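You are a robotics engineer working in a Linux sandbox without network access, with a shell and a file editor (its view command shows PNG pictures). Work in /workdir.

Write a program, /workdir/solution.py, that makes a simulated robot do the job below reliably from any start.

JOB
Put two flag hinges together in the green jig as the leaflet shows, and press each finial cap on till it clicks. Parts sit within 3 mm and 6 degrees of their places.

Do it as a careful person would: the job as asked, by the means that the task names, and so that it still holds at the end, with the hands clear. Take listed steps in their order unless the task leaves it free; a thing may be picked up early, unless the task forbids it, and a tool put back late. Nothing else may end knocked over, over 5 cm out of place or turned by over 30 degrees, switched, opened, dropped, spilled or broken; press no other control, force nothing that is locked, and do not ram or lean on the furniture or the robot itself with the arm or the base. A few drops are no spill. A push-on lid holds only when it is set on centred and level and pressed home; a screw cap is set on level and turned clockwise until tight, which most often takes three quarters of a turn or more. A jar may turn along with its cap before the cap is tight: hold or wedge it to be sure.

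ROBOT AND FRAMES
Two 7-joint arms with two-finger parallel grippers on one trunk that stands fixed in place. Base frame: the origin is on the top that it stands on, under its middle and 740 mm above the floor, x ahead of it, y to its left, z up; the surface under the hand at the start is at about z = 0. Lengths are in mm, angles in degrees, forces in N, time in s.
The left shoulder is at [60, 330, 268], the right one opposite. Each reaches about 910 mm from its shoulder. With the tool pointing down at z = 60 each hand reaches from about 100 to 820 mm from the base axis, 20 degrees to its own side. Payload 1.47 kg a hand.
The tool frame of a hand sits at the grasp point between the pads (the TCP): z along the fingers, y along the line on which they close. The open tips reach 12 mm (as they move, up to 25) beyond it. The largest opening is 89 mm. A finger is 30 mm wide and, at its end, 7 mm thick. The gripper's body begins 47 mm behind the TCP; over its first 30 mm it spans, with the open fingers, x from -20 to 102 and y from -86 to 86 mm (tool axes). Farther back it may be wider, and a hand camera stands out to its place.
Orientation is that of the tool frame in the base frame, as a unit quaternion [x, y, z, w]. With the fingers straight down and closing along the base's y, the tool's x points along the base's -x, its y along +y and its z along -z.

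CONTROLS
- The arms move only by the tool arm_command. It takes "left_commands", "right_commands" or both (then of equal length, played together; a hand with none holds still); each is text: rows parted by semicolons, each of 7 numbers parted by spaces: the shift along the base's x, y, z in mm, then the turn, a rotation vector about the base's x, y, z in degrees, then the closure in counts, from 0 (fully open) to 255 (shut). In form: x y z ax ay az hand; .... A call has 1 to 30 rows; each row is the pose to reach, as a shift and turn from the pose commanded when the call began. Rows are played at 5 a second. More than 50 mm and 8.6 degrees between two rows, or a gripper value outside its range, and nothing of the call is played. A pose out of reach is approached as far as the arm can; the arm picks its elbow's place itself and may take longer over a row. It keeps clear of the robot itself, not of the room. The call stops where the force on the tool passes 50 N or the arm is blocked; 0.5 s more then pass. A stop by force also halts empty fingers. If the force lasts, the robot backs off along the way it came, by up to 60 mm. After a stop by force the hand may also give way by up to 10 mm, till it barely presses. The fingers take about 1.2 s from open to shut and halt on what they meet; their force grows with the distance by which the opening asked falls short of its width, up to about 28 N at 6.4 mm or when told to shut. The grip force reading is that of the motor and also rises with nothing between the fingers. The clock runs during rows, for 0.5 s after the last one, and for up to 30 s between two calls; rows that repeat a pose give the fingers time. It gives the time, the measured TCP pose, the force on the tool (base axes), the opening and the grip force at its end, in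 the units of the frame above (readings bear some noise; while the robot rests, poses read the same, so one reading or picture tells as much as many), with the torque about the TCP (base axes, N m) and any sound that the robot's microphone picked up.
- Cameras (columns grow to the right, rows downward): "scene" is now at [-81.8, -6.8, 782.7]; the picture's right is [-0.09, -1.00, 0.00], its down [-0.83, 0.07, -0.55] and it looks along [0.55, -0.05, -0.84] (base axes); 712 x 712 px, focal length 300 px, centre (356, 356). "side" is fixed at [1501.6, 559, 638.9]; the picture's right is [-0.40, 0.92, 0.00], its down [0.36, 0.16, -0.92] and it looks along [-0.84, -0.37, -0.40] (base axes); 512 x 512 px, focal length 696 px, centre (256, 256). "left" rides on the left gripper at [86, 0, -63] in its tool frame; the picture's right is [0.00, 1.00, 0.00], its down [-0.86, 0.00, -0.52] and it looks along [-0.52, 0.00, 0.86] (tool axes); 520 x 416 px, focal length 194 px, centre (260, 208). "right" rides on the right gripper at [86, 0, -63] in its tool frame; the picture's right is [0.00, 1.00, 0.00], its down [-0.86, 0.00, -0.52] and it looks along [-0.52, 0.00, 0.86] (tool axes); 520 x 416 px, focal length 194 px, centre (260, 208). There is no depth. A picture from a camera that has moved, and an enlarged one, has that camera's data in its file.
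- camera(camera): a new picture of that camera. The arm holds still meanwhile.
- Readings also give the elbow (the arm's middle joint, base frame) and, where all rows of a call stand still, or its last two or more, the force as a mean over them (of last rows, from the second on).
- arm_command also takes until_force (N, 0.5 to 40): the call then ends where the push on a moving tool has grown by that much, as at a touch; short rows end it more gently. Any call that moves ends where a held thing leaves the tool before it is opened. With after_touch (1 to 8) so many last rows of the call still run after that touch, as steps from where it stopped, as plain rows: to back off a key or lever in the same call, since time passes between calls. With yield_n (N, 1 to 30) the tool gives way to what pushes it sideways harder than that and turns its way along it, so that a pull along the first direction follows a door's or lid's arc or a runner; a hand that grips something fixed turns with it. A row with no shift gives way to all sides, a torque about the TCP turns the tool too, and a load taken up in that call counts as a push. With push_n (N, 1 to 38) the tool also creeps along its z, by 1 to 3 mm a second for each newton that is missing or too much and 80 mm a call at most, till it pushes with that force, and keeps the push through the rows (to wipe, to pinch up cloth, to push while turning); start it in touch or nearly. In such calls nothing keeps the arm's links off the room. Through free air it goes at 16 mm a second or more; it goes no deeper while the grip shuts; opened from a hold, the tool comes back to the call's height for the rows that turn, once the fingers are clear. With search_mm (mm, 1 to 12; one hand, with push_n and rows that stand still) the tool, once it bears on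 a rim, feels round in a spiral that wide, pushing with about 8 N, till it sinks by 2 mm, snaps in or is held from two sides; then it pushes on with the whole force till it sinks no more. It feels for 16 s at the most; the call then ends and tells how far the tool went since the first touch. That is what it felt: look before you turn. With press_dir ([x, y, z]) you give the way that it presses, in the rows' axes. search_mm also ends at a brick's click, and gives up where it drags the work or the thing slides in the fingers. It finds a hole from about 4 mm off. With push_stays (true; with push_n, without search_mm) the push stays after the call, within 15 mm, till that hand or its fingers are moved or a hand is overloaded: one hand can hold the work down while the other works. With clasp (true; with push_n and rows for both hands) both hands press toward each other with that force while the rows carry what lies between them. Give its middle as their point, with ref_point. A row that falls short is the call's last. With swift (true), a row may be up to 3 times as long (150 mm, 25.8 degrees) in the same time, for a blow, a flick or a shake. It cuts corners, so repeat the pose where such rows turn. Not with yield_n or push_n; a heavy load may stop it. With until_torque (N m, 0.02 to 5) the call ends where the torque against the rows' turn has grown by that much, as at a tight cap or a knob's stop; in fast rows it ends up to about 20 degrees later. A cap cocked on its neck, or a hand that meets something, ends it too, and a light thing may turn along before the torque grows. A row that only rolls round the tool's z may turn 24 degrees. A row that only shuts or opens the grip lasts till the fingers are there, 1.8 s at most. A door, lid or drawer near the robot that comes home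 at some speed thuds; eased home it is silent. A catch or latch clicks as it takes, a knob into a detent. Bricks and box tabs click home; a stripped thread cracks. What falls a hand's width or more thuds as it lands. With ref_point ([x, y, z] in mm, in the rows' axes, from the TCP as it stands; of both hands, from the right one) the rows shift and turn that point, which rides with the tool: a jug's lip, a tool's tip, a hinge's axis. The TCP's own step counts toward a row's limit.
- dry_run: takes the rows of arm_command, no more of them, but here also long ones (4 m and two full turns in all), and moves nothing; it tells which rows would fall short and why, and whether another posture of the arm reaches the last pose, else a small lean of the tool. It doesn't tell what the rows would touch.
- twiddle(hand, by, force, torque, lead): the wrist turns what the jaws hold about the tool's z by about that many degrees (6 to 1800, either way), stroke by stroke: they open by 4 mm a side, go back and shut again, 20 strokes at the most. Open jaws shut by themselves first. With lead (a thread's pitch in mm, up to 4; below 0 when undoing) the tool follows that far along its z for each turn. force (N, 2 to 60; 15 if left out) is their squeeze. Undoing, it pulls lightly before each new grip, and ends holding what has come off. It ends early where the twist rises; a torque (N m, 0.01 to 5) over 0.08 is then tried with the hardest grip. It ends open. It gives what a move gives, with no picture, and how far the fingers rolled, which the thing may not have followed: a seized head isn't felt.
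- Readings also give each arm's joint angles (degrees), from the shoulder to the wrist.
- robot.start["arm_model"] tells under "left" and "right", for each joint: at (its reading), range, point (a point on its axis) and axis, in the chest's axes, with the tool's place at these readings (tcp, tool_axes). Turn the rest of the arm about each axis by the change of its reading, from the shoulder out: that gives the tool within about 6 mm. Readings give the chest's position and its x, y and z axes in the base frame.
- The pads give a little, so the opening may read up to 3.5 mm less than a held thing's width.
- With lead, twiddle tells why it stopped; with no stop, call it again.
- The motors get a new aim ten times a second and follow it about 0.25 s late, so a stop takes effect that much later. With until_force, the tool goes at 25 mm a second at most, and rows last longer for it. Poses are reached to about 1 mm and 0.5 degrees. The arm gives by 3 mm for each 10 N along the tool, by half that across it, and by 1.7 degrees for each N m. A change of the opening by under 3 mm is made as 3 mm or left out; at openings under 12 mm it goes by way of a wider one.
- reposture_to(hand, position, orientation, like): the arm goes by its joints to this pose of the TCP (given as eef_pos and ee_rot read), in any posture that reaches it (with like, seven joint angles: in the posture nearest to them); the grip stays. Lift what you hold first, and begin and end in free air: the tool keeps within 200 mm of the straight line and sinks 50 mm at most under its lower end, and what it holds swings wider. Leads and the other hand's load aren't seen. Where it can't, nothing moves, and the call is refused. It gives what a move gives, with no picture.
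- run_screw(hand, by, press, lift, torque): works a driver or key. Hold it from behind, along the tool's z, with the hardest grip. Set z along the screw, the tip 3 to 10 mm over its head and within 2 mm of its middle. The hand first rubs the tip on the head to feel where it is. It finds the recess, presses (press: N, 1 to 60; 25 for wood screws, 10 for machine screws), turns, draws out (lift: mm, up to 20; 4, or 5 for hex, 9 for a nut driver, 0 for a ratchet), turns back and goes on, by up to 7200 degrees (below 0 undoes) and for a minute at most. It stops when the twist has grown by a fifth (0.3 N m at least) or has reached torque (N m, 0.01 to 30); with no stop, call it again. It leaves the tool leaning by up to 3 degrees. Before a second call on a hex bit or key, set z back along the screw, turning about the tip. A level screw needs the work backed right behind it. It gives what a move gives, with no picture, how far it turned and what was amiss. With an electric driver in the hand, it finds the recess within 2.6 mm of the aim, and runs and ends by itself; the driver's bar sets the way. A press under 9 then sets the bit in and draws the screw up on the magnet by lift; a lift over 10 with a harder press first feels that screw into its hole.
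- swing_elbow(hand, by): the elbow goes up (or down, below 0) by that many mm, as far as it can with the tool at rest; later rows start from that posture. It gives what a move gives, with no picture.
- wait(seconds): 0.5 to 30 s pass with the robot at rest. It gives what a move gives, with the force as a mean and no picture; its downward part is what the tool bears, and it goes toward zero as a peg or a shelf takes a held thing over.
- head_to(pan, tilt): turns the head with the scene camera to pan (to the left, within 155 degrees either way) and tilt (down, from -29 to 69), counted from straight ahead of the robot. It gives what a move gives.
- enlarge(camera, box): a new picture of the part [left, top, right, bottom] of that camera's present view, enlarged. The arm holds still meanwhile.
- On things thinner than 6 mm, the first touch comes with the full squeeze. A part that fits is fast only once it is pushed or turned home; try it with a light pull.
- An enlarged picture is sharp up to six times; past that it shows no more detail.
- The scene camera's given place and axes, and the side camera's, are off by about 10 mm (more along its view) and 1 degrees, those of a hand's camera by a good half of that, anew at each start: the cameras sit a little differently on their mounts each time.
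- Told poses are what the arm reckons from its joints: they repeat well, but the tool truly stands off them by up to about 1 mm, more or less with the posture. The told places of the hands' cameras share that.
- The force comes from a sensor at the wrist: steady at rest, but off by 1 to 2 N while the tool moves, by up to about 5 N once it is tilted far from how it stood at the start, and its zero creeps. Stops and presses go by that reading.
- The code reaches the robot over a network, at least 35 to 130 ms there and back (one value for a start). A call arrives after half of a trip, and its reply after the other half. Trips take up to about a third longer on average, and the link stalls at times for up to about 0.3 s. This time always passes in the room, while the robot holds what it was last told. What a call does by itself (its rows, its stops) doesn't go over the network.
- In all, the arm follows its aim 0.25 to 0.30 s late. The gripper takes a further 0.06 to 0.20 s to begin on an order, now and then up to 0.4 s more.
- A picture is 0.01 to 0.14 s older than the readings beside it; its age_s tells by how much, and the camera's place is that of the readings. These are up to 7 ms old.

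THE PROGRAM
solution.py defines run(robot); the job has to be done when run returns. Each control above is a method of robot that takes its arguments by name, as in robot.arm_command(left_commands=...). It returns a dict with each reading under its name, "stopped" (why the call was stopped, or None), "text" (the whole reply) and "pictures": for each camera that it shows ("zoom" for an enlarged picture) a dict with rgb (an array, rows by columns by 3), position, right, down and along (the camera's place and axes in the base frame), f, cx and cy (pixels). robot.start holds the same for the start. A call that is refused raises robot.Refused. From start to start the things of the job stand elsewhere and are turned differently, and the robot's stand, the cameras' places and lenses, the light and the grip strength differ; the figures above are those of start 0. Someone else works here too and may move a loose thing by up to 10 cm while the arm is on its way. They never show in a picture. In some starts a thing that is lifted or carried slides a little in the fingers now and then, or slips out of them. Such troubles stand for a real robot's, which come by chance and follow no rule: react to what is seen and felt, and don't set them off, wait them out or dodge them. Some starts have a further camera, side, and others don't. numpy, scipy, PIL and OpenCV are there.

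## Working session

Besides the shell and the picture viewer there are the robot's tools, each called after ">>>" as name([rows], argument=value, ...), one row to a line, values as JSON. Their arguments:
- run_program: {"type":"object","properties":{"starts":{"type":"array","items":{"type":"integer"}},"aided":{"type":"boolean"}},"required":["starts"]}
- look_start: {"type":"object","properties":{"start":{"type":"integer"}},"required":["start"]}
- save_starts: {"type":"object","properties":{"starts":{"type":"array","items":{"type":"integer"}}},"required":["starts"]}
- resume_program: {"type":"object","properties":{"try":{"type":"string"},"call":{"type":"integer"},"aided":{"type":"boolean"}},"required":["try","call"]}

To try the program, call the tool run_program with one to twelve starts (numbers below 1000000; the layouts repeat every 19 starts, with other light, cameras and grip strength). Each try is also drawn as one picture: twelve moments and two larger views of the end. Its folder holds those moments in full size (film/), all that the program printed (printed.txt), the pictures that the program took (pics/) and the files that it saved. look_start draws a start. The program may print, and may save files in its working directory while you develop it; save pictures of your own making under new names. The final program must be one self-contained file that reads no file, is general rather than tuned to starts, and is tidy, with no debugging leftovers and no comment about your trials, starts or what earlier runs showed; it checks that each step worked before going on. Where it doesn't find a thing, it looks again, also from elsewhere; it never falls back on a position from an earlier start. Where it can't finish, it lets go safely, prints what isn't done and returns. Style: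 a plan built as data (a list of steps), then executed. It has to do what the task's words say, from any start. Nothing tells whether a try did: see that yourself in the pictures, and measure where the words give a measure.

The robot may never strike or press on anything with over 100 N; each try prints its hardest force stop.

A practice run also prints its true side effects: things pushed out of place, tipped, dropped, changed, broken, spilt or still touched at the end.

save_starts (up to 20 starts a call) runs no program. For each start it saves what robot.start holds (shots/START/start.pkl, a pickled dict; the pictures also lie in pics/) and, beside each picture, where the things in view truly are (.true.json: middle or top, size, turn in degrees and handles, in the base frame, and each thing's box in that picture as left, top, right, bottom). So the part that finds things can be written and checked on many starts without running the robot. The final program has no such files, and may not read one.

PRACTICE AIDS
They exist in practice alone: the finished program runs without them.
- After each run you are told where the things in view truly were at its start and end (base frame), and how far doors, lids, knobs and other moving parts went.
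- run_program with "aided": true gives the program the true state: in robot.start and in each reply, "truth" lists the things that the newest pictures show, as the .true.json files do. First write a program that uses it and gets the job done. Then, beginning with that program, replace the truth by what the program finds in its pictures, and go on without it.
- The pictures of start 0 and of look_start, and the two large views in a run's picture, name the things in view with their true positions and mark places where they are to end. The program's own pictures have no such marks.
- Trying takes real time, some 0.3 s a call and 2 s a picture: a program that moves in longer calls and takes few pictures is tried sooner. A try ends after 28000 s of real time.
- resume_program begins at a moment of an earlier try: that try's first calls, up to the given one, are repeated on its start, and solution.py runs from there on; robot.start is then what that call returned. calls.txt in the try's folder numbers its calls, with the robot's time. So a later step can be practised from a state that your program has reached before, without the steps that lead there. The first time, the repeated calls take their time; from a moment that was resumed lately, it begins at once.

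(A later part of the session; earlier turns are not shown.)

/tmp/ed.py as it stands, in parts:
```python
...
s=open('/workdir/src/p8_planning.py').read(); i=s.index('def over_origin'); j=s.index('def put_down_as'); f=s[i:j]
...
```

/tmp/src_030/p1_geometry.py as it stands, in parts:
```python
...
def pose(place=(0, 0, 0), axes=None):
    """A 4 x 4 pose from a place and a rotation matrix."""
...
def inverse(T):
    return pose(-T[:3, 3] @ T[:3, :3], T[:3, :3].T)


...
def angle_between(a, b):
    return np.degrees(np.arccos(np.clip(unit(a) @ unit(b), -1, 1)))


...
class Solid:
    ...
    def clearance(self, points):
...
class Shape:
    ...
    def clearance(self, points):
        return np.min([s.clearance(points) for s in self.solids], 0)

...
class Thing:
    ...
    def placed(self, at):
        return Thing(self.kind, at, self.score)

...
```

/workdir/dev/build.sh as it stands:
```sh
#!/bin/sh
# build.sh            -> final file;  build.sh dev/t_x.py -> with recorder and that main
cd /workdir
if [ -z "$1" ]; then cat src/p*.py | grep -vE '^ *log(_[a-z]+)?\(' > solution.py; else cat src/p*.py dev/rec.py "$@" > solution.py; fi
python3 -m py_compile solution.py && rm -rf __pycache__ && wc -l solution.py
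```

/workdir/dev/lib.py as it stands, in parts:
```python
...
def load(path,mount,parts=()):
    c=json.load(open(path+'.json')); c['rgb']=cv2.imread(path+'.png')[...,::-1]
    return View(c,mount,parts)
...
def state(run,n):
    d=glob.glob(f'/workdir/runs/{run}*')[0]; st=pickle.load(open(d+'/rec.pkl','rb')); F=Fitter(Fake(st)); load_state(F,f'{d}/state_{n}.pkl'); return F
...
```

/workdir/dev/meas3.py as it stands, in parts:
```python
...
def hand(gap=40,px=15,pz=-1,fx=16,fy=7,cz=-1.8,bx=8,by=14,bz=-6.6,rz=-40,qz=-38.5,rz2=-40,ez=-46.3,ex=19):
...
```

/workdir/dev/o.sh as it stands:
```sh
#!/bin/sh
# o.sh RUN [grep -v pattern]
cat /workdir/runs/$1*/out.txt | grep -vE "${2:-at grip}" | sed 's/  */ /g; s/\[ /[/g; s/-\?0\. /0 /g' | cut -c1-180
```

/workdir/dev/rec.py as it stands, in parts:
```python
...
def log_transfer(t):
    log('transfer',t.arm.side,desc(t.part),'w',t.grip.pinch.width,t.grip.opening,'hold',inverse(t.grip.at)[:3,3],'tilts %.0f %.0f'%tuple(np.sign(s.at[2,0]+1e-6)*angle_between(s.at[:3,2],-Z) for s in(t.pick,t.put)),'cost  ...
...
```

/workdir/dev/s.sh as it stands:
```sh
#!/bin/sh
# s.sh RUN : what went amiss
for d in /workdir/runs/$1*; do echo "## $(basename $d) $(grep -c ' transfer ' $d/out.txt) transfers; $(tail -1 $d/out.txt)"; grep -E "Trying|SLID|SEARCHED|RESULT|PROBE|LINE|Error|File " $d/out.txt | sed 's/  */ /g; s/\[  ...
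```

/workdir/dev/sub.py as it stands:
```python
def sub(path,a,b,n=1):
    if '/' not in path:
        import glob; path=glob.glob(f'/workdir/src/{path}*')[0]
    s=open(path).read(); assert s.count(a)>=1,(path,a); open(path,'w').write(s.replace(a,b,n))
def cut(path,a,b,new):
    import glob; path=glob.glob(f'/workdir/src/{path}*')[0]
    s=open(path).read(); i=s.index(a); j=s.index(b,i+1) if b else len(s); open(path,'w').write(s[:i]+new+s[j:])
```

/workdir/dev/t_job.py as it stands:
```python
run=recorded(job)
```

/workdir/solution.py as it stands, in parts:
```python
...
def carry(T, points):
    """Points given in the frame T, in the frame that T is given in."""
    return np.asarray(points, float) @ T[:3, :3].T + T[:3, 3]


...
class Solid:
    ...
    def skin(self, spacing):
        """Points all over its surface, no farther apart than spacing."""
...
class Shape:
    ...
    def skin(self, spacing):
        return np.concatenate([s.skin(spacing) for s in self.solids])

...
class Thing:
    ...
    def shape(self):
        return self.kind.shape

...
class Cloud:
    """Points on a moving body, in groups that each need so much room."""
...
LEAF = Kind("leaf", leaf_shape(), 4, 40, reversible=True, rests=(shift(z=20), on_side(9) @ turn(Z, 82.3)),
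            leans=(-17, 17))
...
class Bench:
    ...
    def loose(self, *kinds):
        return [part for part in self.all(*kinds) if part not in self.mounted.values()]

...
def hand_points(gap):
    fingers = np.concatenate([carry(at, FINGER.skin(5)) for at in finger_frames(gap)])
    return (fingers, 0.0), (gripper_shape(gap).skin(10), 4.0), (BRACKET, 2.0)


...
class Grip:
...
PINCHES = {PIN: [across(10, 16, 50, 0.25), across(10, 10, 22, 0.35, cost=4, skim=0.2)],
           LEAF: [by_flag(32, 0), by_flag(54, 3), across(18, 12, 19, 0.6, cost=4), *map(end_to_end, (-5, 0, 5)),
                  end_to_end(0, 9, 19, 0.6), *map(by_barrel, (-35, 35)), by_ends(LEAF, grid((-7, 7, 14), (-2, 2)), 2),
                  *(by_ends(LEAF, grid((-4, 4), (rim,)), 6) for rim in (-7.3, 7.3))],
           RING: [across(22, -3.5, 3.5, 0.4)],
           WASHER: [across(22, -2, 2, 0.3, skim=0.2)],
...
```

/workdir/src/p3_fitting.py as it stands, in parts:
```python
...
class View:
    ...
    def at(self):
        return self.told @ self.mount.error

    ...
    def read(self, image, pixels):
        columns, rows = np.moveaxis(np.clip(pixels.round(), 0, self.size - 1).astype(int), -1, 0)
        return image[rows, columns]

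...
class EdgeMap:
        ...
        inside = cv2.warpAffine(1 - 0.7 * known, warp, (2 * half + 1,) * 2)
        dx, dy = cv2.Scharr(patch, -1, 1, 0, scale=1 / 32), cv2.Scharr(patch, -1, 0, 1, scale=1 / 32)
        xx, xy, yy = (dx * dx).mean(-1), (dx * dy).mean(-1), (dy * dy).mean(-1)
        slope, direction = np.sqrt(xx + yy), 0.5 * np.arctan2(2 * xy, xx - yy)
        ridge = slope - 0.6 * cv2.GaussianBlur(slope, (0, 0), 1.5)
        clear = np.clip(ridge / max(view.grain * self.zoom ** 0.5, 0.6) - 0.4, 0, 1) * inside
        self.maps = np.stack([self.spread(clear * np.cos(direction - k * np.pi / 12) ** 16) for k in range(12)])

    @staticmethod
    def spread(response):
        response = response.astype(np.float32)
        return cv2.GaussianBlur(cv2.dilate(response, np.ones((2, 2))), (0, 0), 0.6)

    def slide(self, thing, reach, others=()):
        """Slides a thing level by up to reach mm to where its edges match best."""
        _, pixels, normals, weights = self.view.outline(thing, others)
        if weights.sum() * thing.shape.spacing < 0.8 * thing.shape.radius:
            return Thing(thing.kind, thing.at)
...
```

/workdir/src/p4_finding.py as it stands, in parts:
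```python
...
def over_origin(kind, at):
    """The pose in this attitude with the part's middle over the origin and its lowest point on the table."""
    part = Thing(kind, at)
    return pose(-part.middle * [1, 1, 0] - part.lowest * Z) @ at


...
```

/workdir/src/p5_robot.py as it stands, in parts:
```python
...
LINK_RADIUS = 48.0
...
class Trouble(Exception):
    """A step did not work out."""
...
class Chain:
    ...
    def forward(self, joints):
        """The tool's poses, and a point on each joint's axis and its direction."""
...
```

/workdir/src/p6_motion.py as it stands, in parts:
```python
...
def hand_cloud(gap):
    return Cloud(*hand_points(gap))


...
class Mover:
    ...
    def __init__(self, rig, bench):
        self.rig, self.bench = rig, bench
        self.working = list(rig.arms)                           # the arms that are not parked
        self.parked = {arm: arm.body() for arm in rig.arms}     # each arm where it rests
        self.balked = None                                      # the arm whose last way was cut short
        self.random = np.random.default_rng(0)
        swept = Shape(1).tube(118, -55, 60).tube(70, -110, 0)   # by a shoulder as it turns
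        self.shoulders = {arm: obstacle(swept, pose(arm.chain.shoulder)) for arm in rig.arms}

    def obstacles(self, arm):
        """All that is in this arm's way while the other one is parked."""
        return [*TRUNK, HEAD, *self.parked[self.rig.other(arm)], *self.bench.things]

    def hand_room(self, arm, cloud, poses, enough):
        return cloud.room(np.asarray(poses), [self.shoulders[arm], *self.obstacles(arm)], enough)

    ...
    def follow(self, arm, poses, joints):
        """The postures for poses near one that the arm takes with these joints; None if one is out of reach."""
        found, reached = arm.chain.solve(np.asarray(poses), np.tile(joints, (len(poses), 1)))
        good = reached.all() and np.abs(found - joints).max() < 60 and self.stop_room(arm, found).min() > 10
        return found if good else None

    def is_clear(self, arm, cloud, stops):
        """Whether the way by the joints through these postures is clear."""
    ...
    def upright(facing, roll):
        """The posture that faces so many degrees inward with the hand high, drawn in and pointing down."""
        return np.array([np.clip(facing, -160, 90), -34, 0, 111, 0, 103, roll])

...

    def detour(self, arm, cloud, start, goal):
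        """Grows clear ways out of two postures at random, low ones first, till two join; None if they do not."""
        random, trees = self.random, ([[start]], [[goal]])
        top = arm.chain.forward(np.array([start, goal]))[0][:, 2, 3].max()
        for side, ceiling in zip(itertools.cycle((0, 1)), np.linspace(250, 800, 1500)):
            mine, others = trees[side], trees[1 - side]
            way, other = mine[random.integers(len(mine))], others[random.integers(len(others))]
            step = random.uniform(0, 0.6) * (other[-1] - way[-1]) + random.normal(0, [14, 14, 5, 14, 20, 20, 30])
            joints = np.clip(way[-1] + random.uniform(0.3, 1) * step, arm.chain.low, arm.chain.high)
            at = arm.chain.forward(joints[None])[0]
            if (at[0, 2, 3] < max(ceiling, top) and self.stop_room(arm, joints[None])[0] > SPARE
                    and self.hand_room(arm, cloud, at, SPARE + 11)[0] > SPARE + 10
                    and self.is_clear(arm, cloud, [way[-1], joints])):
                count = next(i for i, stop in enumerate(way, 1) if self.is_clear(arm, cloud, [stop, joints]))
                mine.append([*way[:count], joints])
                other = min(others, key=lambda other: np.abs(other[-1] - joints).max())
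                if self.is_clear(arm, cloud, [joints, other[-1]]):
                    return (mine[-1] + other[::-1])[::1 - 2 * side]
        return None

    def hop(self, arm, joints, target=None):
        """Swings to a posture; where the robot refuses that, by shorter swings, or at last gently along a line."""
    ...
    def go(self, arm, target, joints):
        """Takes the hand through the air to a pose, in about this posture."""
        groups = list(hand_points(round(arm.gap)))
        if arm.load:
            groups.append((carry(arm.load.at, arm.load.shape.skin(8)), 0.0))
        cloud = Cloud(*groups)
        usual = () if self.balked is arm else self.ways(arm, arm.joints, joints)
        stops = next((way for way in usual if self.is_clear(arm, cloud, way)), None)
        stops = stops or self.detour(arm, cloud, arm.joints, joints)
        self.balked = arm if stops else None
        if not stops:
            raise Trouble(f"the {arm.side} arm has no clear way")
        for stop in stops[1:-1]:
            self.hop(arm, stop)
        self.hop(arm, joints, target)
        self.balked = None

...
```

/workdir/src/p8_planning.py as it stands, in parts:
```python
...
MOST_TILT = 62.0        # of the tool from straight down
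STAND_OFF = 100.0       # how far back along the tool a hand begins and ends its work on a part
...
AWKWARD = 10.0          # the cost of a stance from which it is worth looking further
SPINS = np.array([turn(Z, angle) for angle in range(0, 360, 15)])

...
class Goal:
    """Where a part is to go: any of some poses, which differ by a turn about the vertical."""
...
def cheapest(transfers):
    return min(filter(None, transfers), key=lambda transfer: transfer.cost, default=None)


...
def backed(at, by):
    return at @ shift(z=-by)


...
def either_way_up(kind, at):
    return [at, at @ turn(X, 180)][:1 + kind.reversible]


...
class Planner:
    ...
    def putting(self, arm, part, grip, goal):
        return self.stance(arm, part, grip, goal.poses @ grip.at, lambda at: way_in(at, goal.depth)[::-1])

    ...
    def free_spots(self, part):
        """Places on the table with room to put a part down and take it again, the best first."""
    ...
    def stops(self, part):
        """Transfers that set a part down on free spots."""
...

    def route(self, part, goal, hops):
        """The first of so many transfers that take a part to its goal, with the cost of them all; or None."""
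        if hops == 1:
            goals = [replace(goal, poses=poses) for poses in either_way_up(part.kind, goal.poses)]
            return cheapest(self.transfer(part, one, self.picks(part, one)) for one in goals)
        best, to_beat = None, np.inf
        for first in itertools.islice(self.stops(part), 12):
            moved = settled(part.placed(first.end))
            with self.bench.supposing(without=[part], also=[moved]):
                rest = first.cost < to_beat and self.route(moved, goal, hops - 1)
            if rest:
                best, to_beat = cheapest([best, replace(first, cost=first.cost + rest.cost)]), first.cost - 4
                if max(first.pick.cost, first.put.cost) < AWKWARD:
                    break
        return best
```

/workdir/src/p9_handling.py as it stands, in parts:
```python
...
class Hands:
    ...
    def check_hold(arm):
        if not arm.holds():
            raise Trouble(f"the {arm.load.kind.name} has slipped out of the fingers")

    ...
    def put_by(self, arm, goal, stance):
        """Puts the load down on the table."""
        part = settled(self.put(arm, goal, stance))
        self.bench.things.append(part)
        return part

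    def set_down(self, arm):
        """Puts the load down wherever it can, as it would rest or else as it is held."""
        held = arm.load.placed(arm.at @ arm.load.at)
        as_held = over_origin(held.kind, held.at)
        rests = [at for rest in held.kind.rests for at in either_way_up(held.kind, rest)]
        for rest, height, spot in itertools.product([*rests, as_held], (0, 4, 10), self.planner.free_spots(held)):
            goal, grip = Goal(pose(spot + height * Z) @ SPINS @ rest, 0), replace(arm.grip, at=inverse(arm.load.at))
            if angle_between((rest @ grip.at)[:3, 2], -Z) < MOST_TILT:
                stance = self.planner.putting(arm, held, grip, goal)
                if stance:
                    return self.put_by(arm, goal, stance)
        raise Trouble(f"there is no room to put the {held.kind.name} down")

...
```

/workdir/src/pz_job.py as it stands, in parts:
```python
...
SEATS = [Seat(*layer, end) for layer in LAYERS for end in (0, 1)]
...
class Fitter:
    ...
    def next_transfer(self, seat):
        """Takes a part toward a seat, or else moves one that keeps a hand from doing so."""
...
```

```bash
cd /workdir; sh dev/s.sh 039 24; grep -h EDGED runs/039*/out.txt; sh dev/o.sh 039_start37 | tail -42; tail -22 runs/039_start37/cmds.txt | cut -c1-330
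```

```text
## 039_start105 15 transfers; wall 1046 cpu 253
 153 PROBE (0.9, 0)
 155 PROBE (-0.9, 0)
 200 SLID [-0.9 0. -0.6] [0.4 -11.2 -0.3] 0.67 gap 2.8
 202 SLID [-0.4 0. 5.2] [-0.6 3.9 -0.1] 0.76 gap 2.8
put the lower leaf of hinge 1: the leaf has slid too far in the fingers.
RESULT ok 952.0 clicks 2
432 heard: snap;448 heard: snap;
## 039_start106 18 transfers; wall 1695 cpu 639
 133 SLID [0.8 0.1 8.8] [-0.2 -0.4 0. ] 0.49 gap 9.9
 135 SLID [0.6 0. 9.4] [0. -0.7 -0. ] 0.80 gap 9.9
 144 PROBE (0.9, 0)
 168 PROBE (0.9, 0)
 170 PROBE (-0.9, 0)
 273 SLID [1.7 -0. 2.9] [-0.1 8.1 -0. ] 0.86 gap 2.9
put the upper leaf of hinge 2: the leaf has slipped out of the fingers.
put the upper leaf of hinge 2: the leaf is not seen where it was.
 353 SLID [-0.9 -0.3 -0. ] [-0. -5.2 -1.1] 0.68 gap 64.6
 372 SLID [-0.9 -0.1 1.3] [-0. -4.3 0. ] 0.83 gap 2.9
put the cap of hinge 2: the cap has slipped out of the fingers.
RESULT ok 1333.6 clicks 2
310 left the tool;461 left the tool;499 heard: snap;511 heard: snap;
## 039_start37 13 transfers; wall 1324 cpu 669
 34 LINE instead False
 35 LINE instead it fell short
put the pin of hinge 1: the pin has slipped out of the fingers.
 196 SEARCHED [0.5 0.2 9.6]
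 204 PROBE (0, 3)
 226 LINE instead False
put the thrust ring of hinge 1: the thrust ring is held up on its way.
put the upper leaf of hinge 2: the right arm has no clear way.
 340 LINE instead False
 341 LINE instead False
 342 LINE instead False
     11 put the upper leaf of hinge 2: the right arm has no clear way.
RESULT Not done: put the upper leaf of hinge 2 837.7 clicks 0
105 left the tool;
 320 transfer right leaf [-46. 191.2 20 ] tilt 0 s0.0 w 3 14 hold [36.8 0 16.2] tilts -15 -15 cost 15.8 to [224. 181. 86.] cpu 391
 325 TROUBLE the right arm has no clear way
 332 examined leaf [-45.5 191.7 20 ] tilt 0 s10.1 True
Trying to put the upper leaf of hinge 2 in its place: the right arm has no clear way.
== 332 put the upper leaf of hinge 2 in its place 795.4
 332 transfer right leaf [-45.5 191.7 20 ] tilt 0 s10.1 w 3 14 hold [56. 0 11.] tilts -15 -15 cost 18.1 to [224. 181. 86.] cpu 423
REFUSED reposture_to it found no way there; nothing moved
REFUSED reposture_to it found no way there; nothing moved
REFUSED reposture_to it found no way there; nothing moved
REFUSED reposture_to it found no way there; nothing moved
 340 LINE instead False
REFUSED reposture_to it found no way there; nothing moved
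REFUSED reposture_to it found no way there; nothing moved
 341 LINE instead False
REFUSED reposture_to it found no way there; nothing moved
 342 LINE instead False
 343 sight [-0.5 -0.7 0 ] [0 0 0.] 0.83
 345 sight [0.1 -0.1 0 ] [0 0 0.1] 0.84
 349 TROUBLE the right arm has no clear way
Trying to put the upper leaf of hinge 2 in its place: the right arm has no clear way.
== 349 put the upper leaf of hinge 2 in its place 837.7
Trying to put the upper leaf of hinge 2 in its place: the right arm has no clear way.
== 349 put the upper leaf of hinge 2 in its place 837.7
Trying to put the upper leaf of hinge 2 in its place: the right arm has no clear way.
== 349 put the upper leaf of hinge 2 in its place 837.7
Trying to put the upper leaf of hinge 2 in its place: the right arm has no clear way.
== 349 put the upper leaf of hinge 2 in its place 837.7
Trying to put the upper leaf of hinge 2 in its place: the right arm has no clear way.
== 349 put the upper leaf of hinge 2 in its place 837.7
Trying to put the upper leaf of hinge 2 in its place: the right arm has no clear way.
== 349 put the upper leaf of hinge 2 in its place 837.7
Trying to put the upper leaf of hinge 2 in its place: the right arm has no clear way.
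== 349 put the upper leaf of hinge 2 in its place 837.7
Trying to put the upper leaf of hinge 2 in its place: the right arm has no clear way.
== 349 put the upper leaf of hinge 2 in its place 837.7
Trying to put the upper leaf of hinge 2 in its place: the right arm has no clear way.
== 349 put the upper leaf of hinge 2 in its place 837.7
Trying to put the upper leaf of hinge 2 in its place: the right arm has no clear way.
== 349 put the upper leaf of hinge 2 in its place 837.7
Trying to put the upper leaf of hinge 2 in its place: the right arm has no clear way.
RESULT Not done: put the upper leaf of hinge 2 in its place 837.7 clicks 0
wall 1324 cpu 669
328 790.8 repo r 1   -> [369.9, -18.1, 278.3] F [0.8, 0.3, 0.2] gap 13.6 0.0 dq 1  
329 792.5 repo r 1   -> [63.2, 135.2, 213.0] F [1.1, 0.2, -0.2] gap 13.6 0.0 dq 1  
330 enlarge {'camera': 'right', 'box': [140, 31, 375, 218]}
331 795.4 repo r 1   -> [113.7, 131.2, 171.2] F [0.8, 0.3, 0.2] gap 13.6 0.2 dq 2  
332 enlarge {'camera': 'right', 'box': [140, 31, 374, 219]}
333 808.3 arm_ r 1 0.00 0.00 0.00 0.00 0.00 0.00 215  -> [113.7, 131.1, 171.3] F [0.8, 0.2, 0.1] gap 13.6 0.1   
334 812.8 repo r 1   -> [51.0, 118.8, 68.7] F [0.6, 0.0, -0.3] gap 13.6 0.0 dq 2  
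335 814.6 repo r 1   -> [-108.6, 130.2, 132.5] F [1.0, 0.5, -0.1] gap 13.6 0.2 dq 2  
336 816.8 repo r 1   -> [-184.3, 75.7, 135.6] F [1.1, 0.2, 0.2] gap 13.6 0.1 dq 3  
337 818.3 repo r 1   -> [-223.9, 162.4, 174.8] F [1.1, 0.2, -0.2] gap 13.6 0.0 dq 1  
338 819.9 repo r 1   -> [-142.9, 152.2, 139.5] F [1.3, 0.2, 0.1] gap 13.6 0.2 dq 0  
339 821.1 repo r 1   -> [-118.1, 157.8, 135.8] F [1.2, 0.2, 0.2] gap 13.6 0.0 dq 0  
340 822.9 arm_ r 2  23.89 8.09 -0.90 1.99 -7.86 -4.23 215 {'until_force': 8} -> [-94.5, 166.1, 134.9] F [1.3, 0.6, 0.3] gap 13.6 0.1   
341 824.8 arm_ r 2  24.55 10.21 1.65 2.43 -7.58 -4.51 215 {'until_force': 8} -> [-69.9, 176.2, 136.8] F [1.1, 0.3, 0.1] gap 13.6 0.1   
342 826.7 arm_ r 2  25.75 14.21 4.90 4.31 -7.21 -5.08 215 {'until_force': 8} -> [-44.5, 190.4, 142.4] F [1.3, 0.5, 0.2] gap 13.6 0.1   
343 enlarge {'camera': 'right', 'box': [184, 100, 327, 214]}
344 830.0 arm_ r 4  10.61 -11.61 -57.96 0.00 -0.00 0.04 215 {'until_force': 5.0} -> [-33.5, 178.5, 83.0] F [1.5, 0.8, -0.1] gap 13.6 0.0   
345 enlarge {'camera': 'right', 'box': [152, 106, 356, 269]}
346 832.4 arm_ r 8  6.62 -6.47 -33.81 0.00 -0.00 0.05 215 {'until_force': 5.0} -> [-26.6, 172.0, 49.6] F [1.5, 0.5, 0.3] gap 13.6 0.0   
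347 833.8 arm_ r 4  0.92 -0.91 -4.83 0.00 0.00 0.00 215 {'until_force': 5.0} -> [-26.0, 171.1, 45.2] F [1.0, 0.6, 0.3] gap 13.6 0.0   
348 835.3 arm_ r 1 0.00 0.00 0.00 0.00 0.00 0.00 255  -> [-26.0, 171.0, 45.0] F [1.2, 0.8, 0.3] gap 3.2 25.1   
349 837.7 arm_ r 9  -14.46 15.34 97.27 -0.00 0.00 -0.09 255  -> [-40.7, 186.6, 142.0] F [1.2, 0.8, -0.7] gap 2.8 25.0   
```

View /workdir/runs/039_start37/film.png

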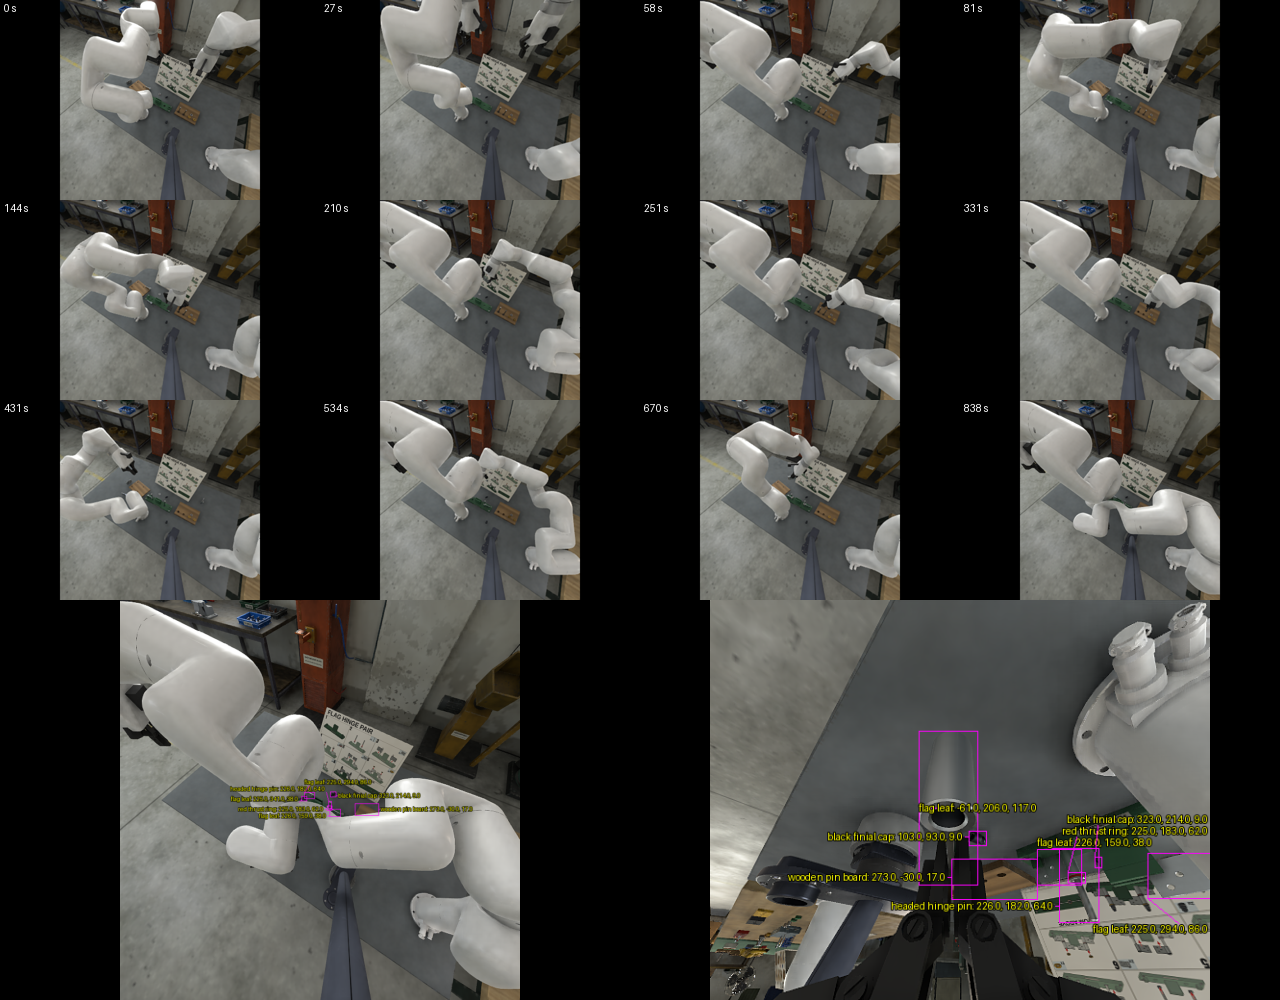

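```bash
cd /workdir; export OMP_NUM_THREADS=1; sh dev/o.sh 039_start37 | grep -E "transfer|LINE|TROUB|held up" | cut -c1-170; sed -n 30,37p runs/039_start37/cmds.txt | cut -c1-400; sed -n 224,232p runs/039_start37/cmds.txt | cut -c1-400; cat > /tmp/h1.py <<'E'
exec(open('/workdir/dev/lib.py').read())
F=state('039_start37',349); M=F.mover; a=F.rig.arms[1]
print('left',F.rig.arms[0].joints)
f=open('/workdir/runs/039_start37/rec.pkl','rb'); pickle.load(f); n=0; Q={}
while n<349:
    r=pickle.load(f)
    if isinstance(r[2],str): continue
    n+=1
    if n>=328 and 'right_joint angles' in r[2]: Q[n]=np.array(r[2]['right_joint angles'])
cl=hand_cloud(3); obs=M.obstacles(a)
for n,q in Q.items():
    spine=a.chain.spine(q[None]); beads = np.concatenate([spine[:1], *(spine[:-1] + np.diff(spine, axis=0) * k / 3 for k in (1, 2, 3))])
    r=[clearance(beads,[o],200).min()-LINK_RADIUS for o in obs]; i=np.argsort(r)[:2]
    print(n,q.round(),'link',[(int(k),obs[k].kind.name,round(r[k])) for k in i],'hand %.0f'%M.hand_room(a,cl,a.chain.forward(q[None])[0],50)[0])
pickle.dump(Q,open('/tmp/Q.pkl','wb'))
E
python3 /tmp/h1.py
```

```text
 34 LINE instead False
 35 LINE instead it fell short
 73 transfer right leaf [183.2 325. 20 ] tilt 0 s7.5 w 64.8 75.8 hold [17.4 23.4 24.8] tilts -22 -23 cost 29.9 to [439. -112. 20.] cpu 173
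 96 transfer right pin [239. 42.5 59.5] tilt 0 s0.0 w 10 21 hold [12.6 0 37.4] tilts -23 -23 cost 7.7 to [225. 317. 64.] cpu 187
 106 TROUBLE the pin has slipped out of the fingers
 112 transfer right pin [239.2 42. 59.5] tilt 0 s0.0 w 10 21 hold [12.6 0 37.4] tilts -23 -23 cost 7.7 to [225. 317. 64.] cpu 208
 135 transfer right pin [237.7 -7.1 59.5] tilt 0 s0.0 w 10 21 hold [0 0 41.] tilts 0 0 cost 3.3 to [224. 181. 64.] cpu 213
 157 transfer left leaf [304.4 420.2 32. ] tilt 0 s7.7 w 3 14 hold [27.4 0 62.8] tilts 45 45 cost 22.3 to [225. 317. 38.] cpu 250
 179 transfer left leaf [462. -112. 20.] tilt 0 s0.0 w 3 14 hold [27.1 0 33.2] tilts 15 15 cost 11.2 to [224. 181. 38.] cpu 255
 208 transfer right thrust ring [322.6 292.9 4. ] tilt 0 s8.8 w 22 33 hold [12. 0 22.3] tilts -15 -15 cost 12.7 to [225. 317. 62.] cpu 265
 226 LINE instead False
 229 TROUBLE the thrust ring is held up on its way
Trying to put the thrust ring of hinge 1 in its place: the thrust ring is held up on its way.
 242 transfer right thrust ring [266.4 -70.3 20 ] tilt 0 s10.5 w 22 33 hold [13. 0 21.6] tilts -30 -30 cost 10.7 to [225. 317. 62.] cpu 279
 261 transfer right thrust ring [461.6 -111.5 4. ] tilt 0 s10.7 w 22 33 hold [7. 0 22.8] tilts -8 -8 cost 5.9 to [224. 181. 62.] cpu 281
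 281 transfer left leaf [277.5 661.3 20 ] tilt 0 s10.4 w 3 14 hold [15.7 0 44.3] tilts 37 38 cost 14.4 to [225. 317. 86.] cpu 290
 302 transfer left leaf [128. 588.4 20 ] tilt 0 s6.8 w 3 14 hold [-11.8 0 46. ] tilts -45 -45 cost 33.4 to [-63. 208. 20.] cpu 382
 320 transfer right leaf [-46. 191.2 20 ] tilt 0 s0.0 w 3 14 hold [36.8 0 16.2] tilts -15 -15 cost 15.8 to [224. 181. 86.] cpu 391
 325 TROUBLE the right arm has no clear way
 332 transfer right leaf [-45.5 191.7 20 ] tilt 0 s10.1 w 3 14 hold [56. 0 11.] tilts -15 -15 cost 18.1 to [224. 181. 86.] cpu 423
 340 LINE instead False
 341 LINE instead False
 342 LINE instead False
 349 TROUBLE the right arm has no clear way
30 41.5 repo l 1   -> [12.2, 597.7, 446.3] F [0.0, -0.2, 0.1] gap 88.8 0.1 dq 5  
31 43.8 repo r 1   -> [318.7, 124.4, 449.6] F [0.9, -0.8, 0.0] gap 88.3 0.0 dq 3  
32 45.5 repo r 1   -> [273.1, 154.2, 419.1] F [-0.2, 0.1, -0.1] gap 88.3 0.1 dq 8  
33 46.8 repo r 1   -> [248.6, 165.3, 402.5] F [0.0, 0.1, 0.0] gap 88.3 0.1 dq 8  
34 48.1 arm_ r 2  -12.86 4.70 -8.72 0.32 -0.88 10.20 0 {'until_force': 8} -> [241.6, 167.7, 397.9] F [-0.1, 0.2, -0.1] gap 88.3 0.0   
35 49.1 arm_ r 2  -17.19 5.77 -11.55 0.88 -1.30 15.14 0 {'until_force': 8} -> [241.7, 167.8, 397.9] F [-0.1, 0.2, -0.1] gap 88.3 0.0   
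36 50.3 repo r 1   -> [222.7, 132.2, 362.6] F [-0.1, 0.2, 0.0] gap 88.3 0.0 dq 3  
37 52.5 repo r 1   -> [279.0, 195.3, 386.4] F [-0.2, 0.0, 0.0] gap 88.3 0.1 dq 1  
224 534.4 repo r 1   -> [280.5, 329.8, 196.8] F [0.0, -0.5, -0.5] gap 21.6 28.2 dq 4  
225 536.4 repo r 1   -> [251.8, 321.3, 197.6] F [0.4, 0.4, 0.1] gap 21.6 27.9 dq 3  
226 537.7 arm_ r 1 -22.00 -6.75 5.53 -2.37 -6.66 1.99 255 {'until_force': 8} -> [238.2, 317.4, 200.8] F [0.7, 0.4, 0.1] gap 21.6 28.3   
227 enlarge {'camera': 'right', 'box': [185, 197, 320, 305]}
228 enlarge {'camera': 'right', 'box': [217, 158, 304, 228]}
229 539.1 arm_ r 10  -19.10 4.32 -40.66 -0.70 -2.84 0.88 255 {'until_force': 5.0} -> [235.4, 317.5, 196.2] F [0.4, 0.6, 0.3] gap 21.6 27.6   
230 544.5 repo r 1   -> [582.3, 244.8, 340.9] F [0.7, 0.8, 0.1] gap 21.6 28.3 dq 3  
231 546.8 repo r 1   -> [713.0, -26.5, 328.3] F [0.8, 0.7, 0.3] gap 21.1 27.7 dq 0  
232 549.1 repo r 1   -> [638.4, -125.8, 198.1] F [0.7, 0.8, 0.4] gap 21.1 28.0 dq 1  
left [-96.4 -34.1  -2.1 111.   -1.1 103.2  20.7]
328 [ 37. -14.   0. 127.  20.  60. -78.] link [(2, 'robot', 33), (10, 'leaflet', 194)] hand 50
329 [  82.   -8.    1.  133.   27.   45. -117.] link [(5, 'robot', 31), (2, 'robot', 33)] hand 43
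331 [ 65.   9.   1. 120.  42.  68. -84.] link [(2, 'robot', 33), (5, 'robot', 79)] hand 33
333 [ 65.   9.   1. 120.  42.  68. -84.] link [(2, 'robot', 33), (5, 'robot', 79)] hand 33
334 [ 60.  22.  16. 123.  40.  57. -86.] link [(2, 'robot', 33), (18, 'pin', 66)] hand 41
335 [ 67.  17.  28. 123.  49.  56. -80.] link [(2, 'robot', 33), (5, 'robot', 34)] hand 46
336 [  76.   28.   27.  110.   37.   75. -106.] link [(2, 'robot', 33), (1, 'robot', 36)] hand 38
337 [ 84.  29.  26.  98.  34.  67. -84.] link [(1, 'robot', 27), (2, 'robot', 33)] hand 50
338 [ 76.  32.  35.  96.   2.  72. -49.] link [(5, 'robot', 32), (2, 'robot', 33)] hand 50
339 [ 74.  33.  38.  95.  -6.  74. -40.] link [(5, 'robot', 27), (2, 'robot', 33)] hand 50
340 [ 77.  31.  35.  95. -11.  74. -33.] link [(5, 'robot', 29), (1, 'robot', 33)] hand 50
341 [ 79.  31.  32.  94. -16.  76. -26.] link [(5, 'robot', 27), (1, 'robot', 33)] hand 50
342 [ 81.  29.  29.  94. -21.  75. -19.] link [(5, 'robot', 26), (1, 'robot', 30)] hand 48
344 [ 80.  32.  28. 101. -24.  66. -17.] link [(1, 'robot', 24), (5, 'robot', 30)] hand 49
346 [ 80.  34.  27. 104. -26.  62. -16.] link [(1, 'robot', 21), (2, 'robot', 33)] hand 22
347 [ 80.  34.  27. 104. -26.  61. -16.] link [(1, 'robot', 21), (2, 'robot', 33)] hand 18
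348 [ 80.  34.  27. 104. -26.  61. -16.] link [(1, 'robot', 21), (2, 'robot', 33)] hand 18
349 [ 80.  29.  30.  95. -22.  75. -19.] link [(5, 'robot', 24), (1, 'robot', 28)] hand 49
```

```bash
cd /workdir; export OMP_NUM_THREADS=1; python3 - <<'E'
import sys; sys.path.insert(0,'dev')
from sub import *
sub('p6','''        self.balked = None                                      # the arm whose last way was cut short
''','''        self.balked = None                                      # the arm whose last way was cut short
        self.trails = {arm: [] for arm in rig.arms}             # the postures that each came by, the latest first
''')
sub('p6','''    def detour(self, arm, cloud, start, goal):
        """Grows clear ways out of two postures at random, low ones first, till two join; None if they do not."""
        random, trees = self.random, ([[start]], [[goal]])
''','''    def is_open(self, arm, joints):
        """Whether one of the usual ways leads out of a posture into the open."""
        ways = self.ways(arm, joints, self.upright(20, joints[6]))
        return any(self.is_clear(arm, hand_cloud(30), way) for way in itertools.islice(ways, 7))

    def detour(self, arm, cloud, start, goal):
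        """Grows clear ways out of two postures at random, low ones first, till two join; None if they do not."""
        random, trees = self.random, ([[start]], [[goal]])
        for joints in self.trails[arm][:12]:
            if self.is_clear(arm, cloud, [trees[0][-1][-1], joints]):
                trees[0].append([*trees[0][-1], joints])
''')
sub('p6','''        for stop in stops[1:-1]:
            self.hop(arm, stop)
''','''        self.trails[arm] = [*stops[-2::-1], *self.trails[arm]]
        for stop in stops[1:-1]:
            self.hop(arm, stop)
''')
sub('p8','''            if rest:
                best, to_beat = cheapest([best, replace(first, cost=first.cost + rest.cost)]), first.cost - 4
''','''            if rest and (self.is_cornered(first.arm, first.put) or self.is_cornered(rest.arm, rest.pick)):
                best = cheapest([best, replace(first, cost=first.cost + rest.cost + CORNERED)])
            elif rest:
                best, to_beat = cheapest([best, replace(first, cost=first.cost + rest.cost)]), first.cost - 4
''')
sub('p8','''    def route(self, part, goal, hops):''','''    def is_cornered(self, arm, stance):
        """Whether an arm gets to a stance only by a detour."""
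        joints = self.mover.follow(arm, [backed(stance.at, STAND_OFF)], stance.joints)
        return joints is None or not self.mover.is_open(arm, joints[0])

    def route(self, part, goal, hops):''')
sub('p8','''SPINS = np''','''CORNERED = 30.0         # what it costs to put a part down where an arm gets only by a detour
SPINS = np''')
cut('p9','    def set_down(self, arm):','    @staticmethod\n    def bear_down','''    def landings(self, arm, rests, spots, spins):
        """The goals in these attitudes and on these spots to which the hand can take its load, with its stances."""
        for rest, height, spot in itertools.product(rests, (0, 4, 10), spots):
            goal, grip = Goal(pose(spot + height * Z) @ spins @ rest, 0), replace(arm.grip, at=inverse(arm.load.at))
            if angle_between((rest @ grip.at)[:3, 2], -Z) < MOST_TILT:
                stance = self.planner.putting(arm, arm.load, grip, goal)
                if stance:
                    yield goal, stance

    def set_down(self, arm):
        """Puts the load down on a free spot, as it would rest or as it is held; or else right under the hand."""
        held = arm.load.placed(arm.at @ arm.load.at)
        as_held = over_origin(held.kind, held.at)
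        rests = [at for rest in held.kind.rests for at in either_way_up(held.kind, rest)]
        aside = self.landings(arm, [*rests, as_held], self.planner.free_spots(held), SPINS)
        aside = ((goal, stance) for goal, stance in aside if not self.planner.is_cornered(arm, stance))
        under = self.landings(arm, [as_held], [held.middle * [1, 1, 0]], SPINS[:1])
        for goal, stance in itertools.chain(itertools.islice(aside, 2), under):
            with suppress(Trouble):
                return self.put_by(arm, goal, stance)
            self.check_hold(arm)
        raise Trouble(f"there is no room to put the {held.kind.name} down")

''')
E
cat > /tmp/h2.py <<'E'
exec(open('/workdir/dev/lib.py').read())
F=state('039_start37',302); P=F.planner
o=P.is_cornered
def c(a,s):
    t=time.time(); r=o(a,s); print('  ',a.side,s.at[:3,3].round(),r,'%.1fs'%(time.time()-t)); return r
P.is_cornered=c
t0=time.time(); t=F.next_transfer(SEATS[7]); log_transfer(t); print(time.time()-t0)
E
time timeout 550 python3 /tmp/h2.py
```

```text
   left [-34. 179.  44.] False 0.0s
   right [-41. 186.  45.] True 0.1s
   left [456. 518.  45.] False 0.0s
   left [459. 518.  45.] False 0.0s
    transfer left leaf [128.  588.4  20. ] tilt 0 s6.8 w 3 14 hold [-30.29   0.    29.42] tilts -7 -8 cost 14.6 to [490. 518.  20.] cpu 100
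99.84928321838379
real	1m40.259s
user	1m39.459s
sys	0m0.309s
```

```bash
cd /workdir; export OMP_NUM_THREADS=1; cat > /tmp/h3.py <<'E'
exec(open('/workdir/dev/lib.py').read())
F=state('039_start37',349); M=F.mover; a=F.rig.arms[1]; Q=pickle.load(open('/tmp/Q.pkl','rb'))
leaf=state('039_start37',332).bench.loose(LEAF)[0]
a.load=leaf.placed(inverse(a.chain.forward(Q[348][None])[0][0])@leaf.at); a.grip=Grip(inverse(a.load.at),PINCHES[LEAF][1],14)
cloud=Cloud(*hand_points(3),(carry(a.load.at,a.load.shape.skin(8)),0.))
M.trails[a]=[Q[n] for n in (337,336,335,334,333,329,328)]
t=time.time(); w=M.detour(a,cloud,a.joints,M.upright(20,0)); print(w and len(w),time.time()-t)
F.hands.put_by=lambda arm,goal,stance: (print(stance.at[:3,3]),(_ for _ in ()).throw(Trouble('x')))
try: F.hands.set_down(a)
except Trouble as e: print(e)
E
time python3 /tmp/h3.py; sh dev/build.sh; python3 dev/lint.py; cp solution.py dev/final_v3.py; sh dev/build.sh dev/t_job.py
```

```text
10 0.0928487777709961
[ 410.   -111.38   45.26]
[ 410.   -111.38   49.26]
[-40.7  186.6   45.35]
[-40.7  186.6   49.35]
[-40.7  186.6   55.35]
there is no room to put the leaf down
2772 solution.py
UNUSED def __str__
2879 solution.py
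real	0m1.522s
user	0m1.302s
sys	0m0.099s
```

```bash
cd /workdir && ls && wc -l solution.py && cat dev/s.sh && cat dev/o.sh && tail -30 solution.py
```

```text
data
dev
pics
runs
shots
solution.py
src
start0
2879 solution.py
#!/bin/sh
# s.sh RUN : what went amiss
for d in /workdir/runs/$1*; do echo "## $(basename $d) $(grep -c ' transfer ' $d/out.txt) transfers; $(tail -1 $d/out.txt)"; grep -E "Trying|SLID|SEARCHED|RESULT|PROBE|LINE|Error|File " $d/out.txt | sed 's/  */ /g; s/\[ /[/g; s/Trying to //; s/ in its place//' | cut -c1-150 | uniq -c | sed 's/^ *1 //' | head -${2:-14}; grep -oE "^[0-9]+ .*(heard: [a-z ,]*|leant[a-z ]*|left the tool|slid[a-z ]*)" $d/cmds.txt | sed -E 's/^([0-9]+) .*(heard: [a-z ,]*|leant[a-z ]*|left the tool|slid[a-z ]*)/\1 \2/' | tr '\n' ';'; echo; done
#!/bin/sh
# o.sh RUN [grep -v pattern]
cat /workdir/runs/$1*/out.txt | grep -vE "${2:-at grip}" | sed 's/  */ /g; s/\[ /[/g; s/-\?0\. /0 /g' | cut -c1-180
    b.things=[Thing(ALLK[k],a,sc) for k,a,sc in d['things']]; b.mounted={SEATS[k]:b.things[i] for k,i in d['mounted'].items()}
    for a,e,c in zip(F.rig.arms,d['errors'],d['closure']):
        a.mount.error=e; a.closure=c; F.mover.parked[a]=[]
        for at,so in d['parked'][a.side]:
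            sh=Shape(1); sh.solids=[Solid(*x) for x in so]; F.mover.parked[a].append(obstacle(sh,at))
    for a,c in zip(F.rig.arms,d.get('cameras',())): a.camera=c
    F.rig.readings.update(d['readings']); F.mover.working=[a for a in F.rig.arms if a.side in d['working']]; F.rig.robot.n=d['n']
    for a in F.rig.arms: a.aim=a.at
def fitter(robot,resume=None):
    global ROBOT
    ROBOT=robot
    if resume: robot.start=pickle.load(open(f'/workdir/runs/{resume[0]}/rec.pkl','rb')); robot.f.seek(0); robot.f.truncate(); pickle.dump({**robot.start,'first':resume[1]},robot.f)
    F=Fitter(robot)
    if resume: load_state(F,f'/workdir/runs/{resume[0]}/state_{resume[1]}.pkl')
    return F
def log_step(F,step):
    print('==',F.rig.robot.n,step.title,F.rig.readings['time_s'])
    if F.bench.all(JIG): F.pressed=PLAN.index(step); save_state(F)
    if step is PLAN[2]: compare(F.rig.robot,F.bench)
def job(robot,resume=None):
    F=fitter(robot,resume); steps=list(PLAN)
    if resume:
        steps=steps[pickle.load(open(f'/workdir/runs/{resume[0]}/state_{resume[1]}.pkl','rb'))['extra'] or resume[2]:]
        F.lookout.examined=set(F.bench.things)
    while steps and perform(F,steps[0]): steps.pop(0)
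    F.stand_clear()
    print('RESULT',"Not done: "+steps[0].title if steps else 'ok',F.rig.readings['time_s'],'clicks',F.rig.clicks)
def log_load(arm,load):
    if ROBOT: pickle.dump((ROBOT.n,load.kind.name,load.at,arm.grip.pinch.width),open('loads.pkl','ab'))
run=recorded(job)
```

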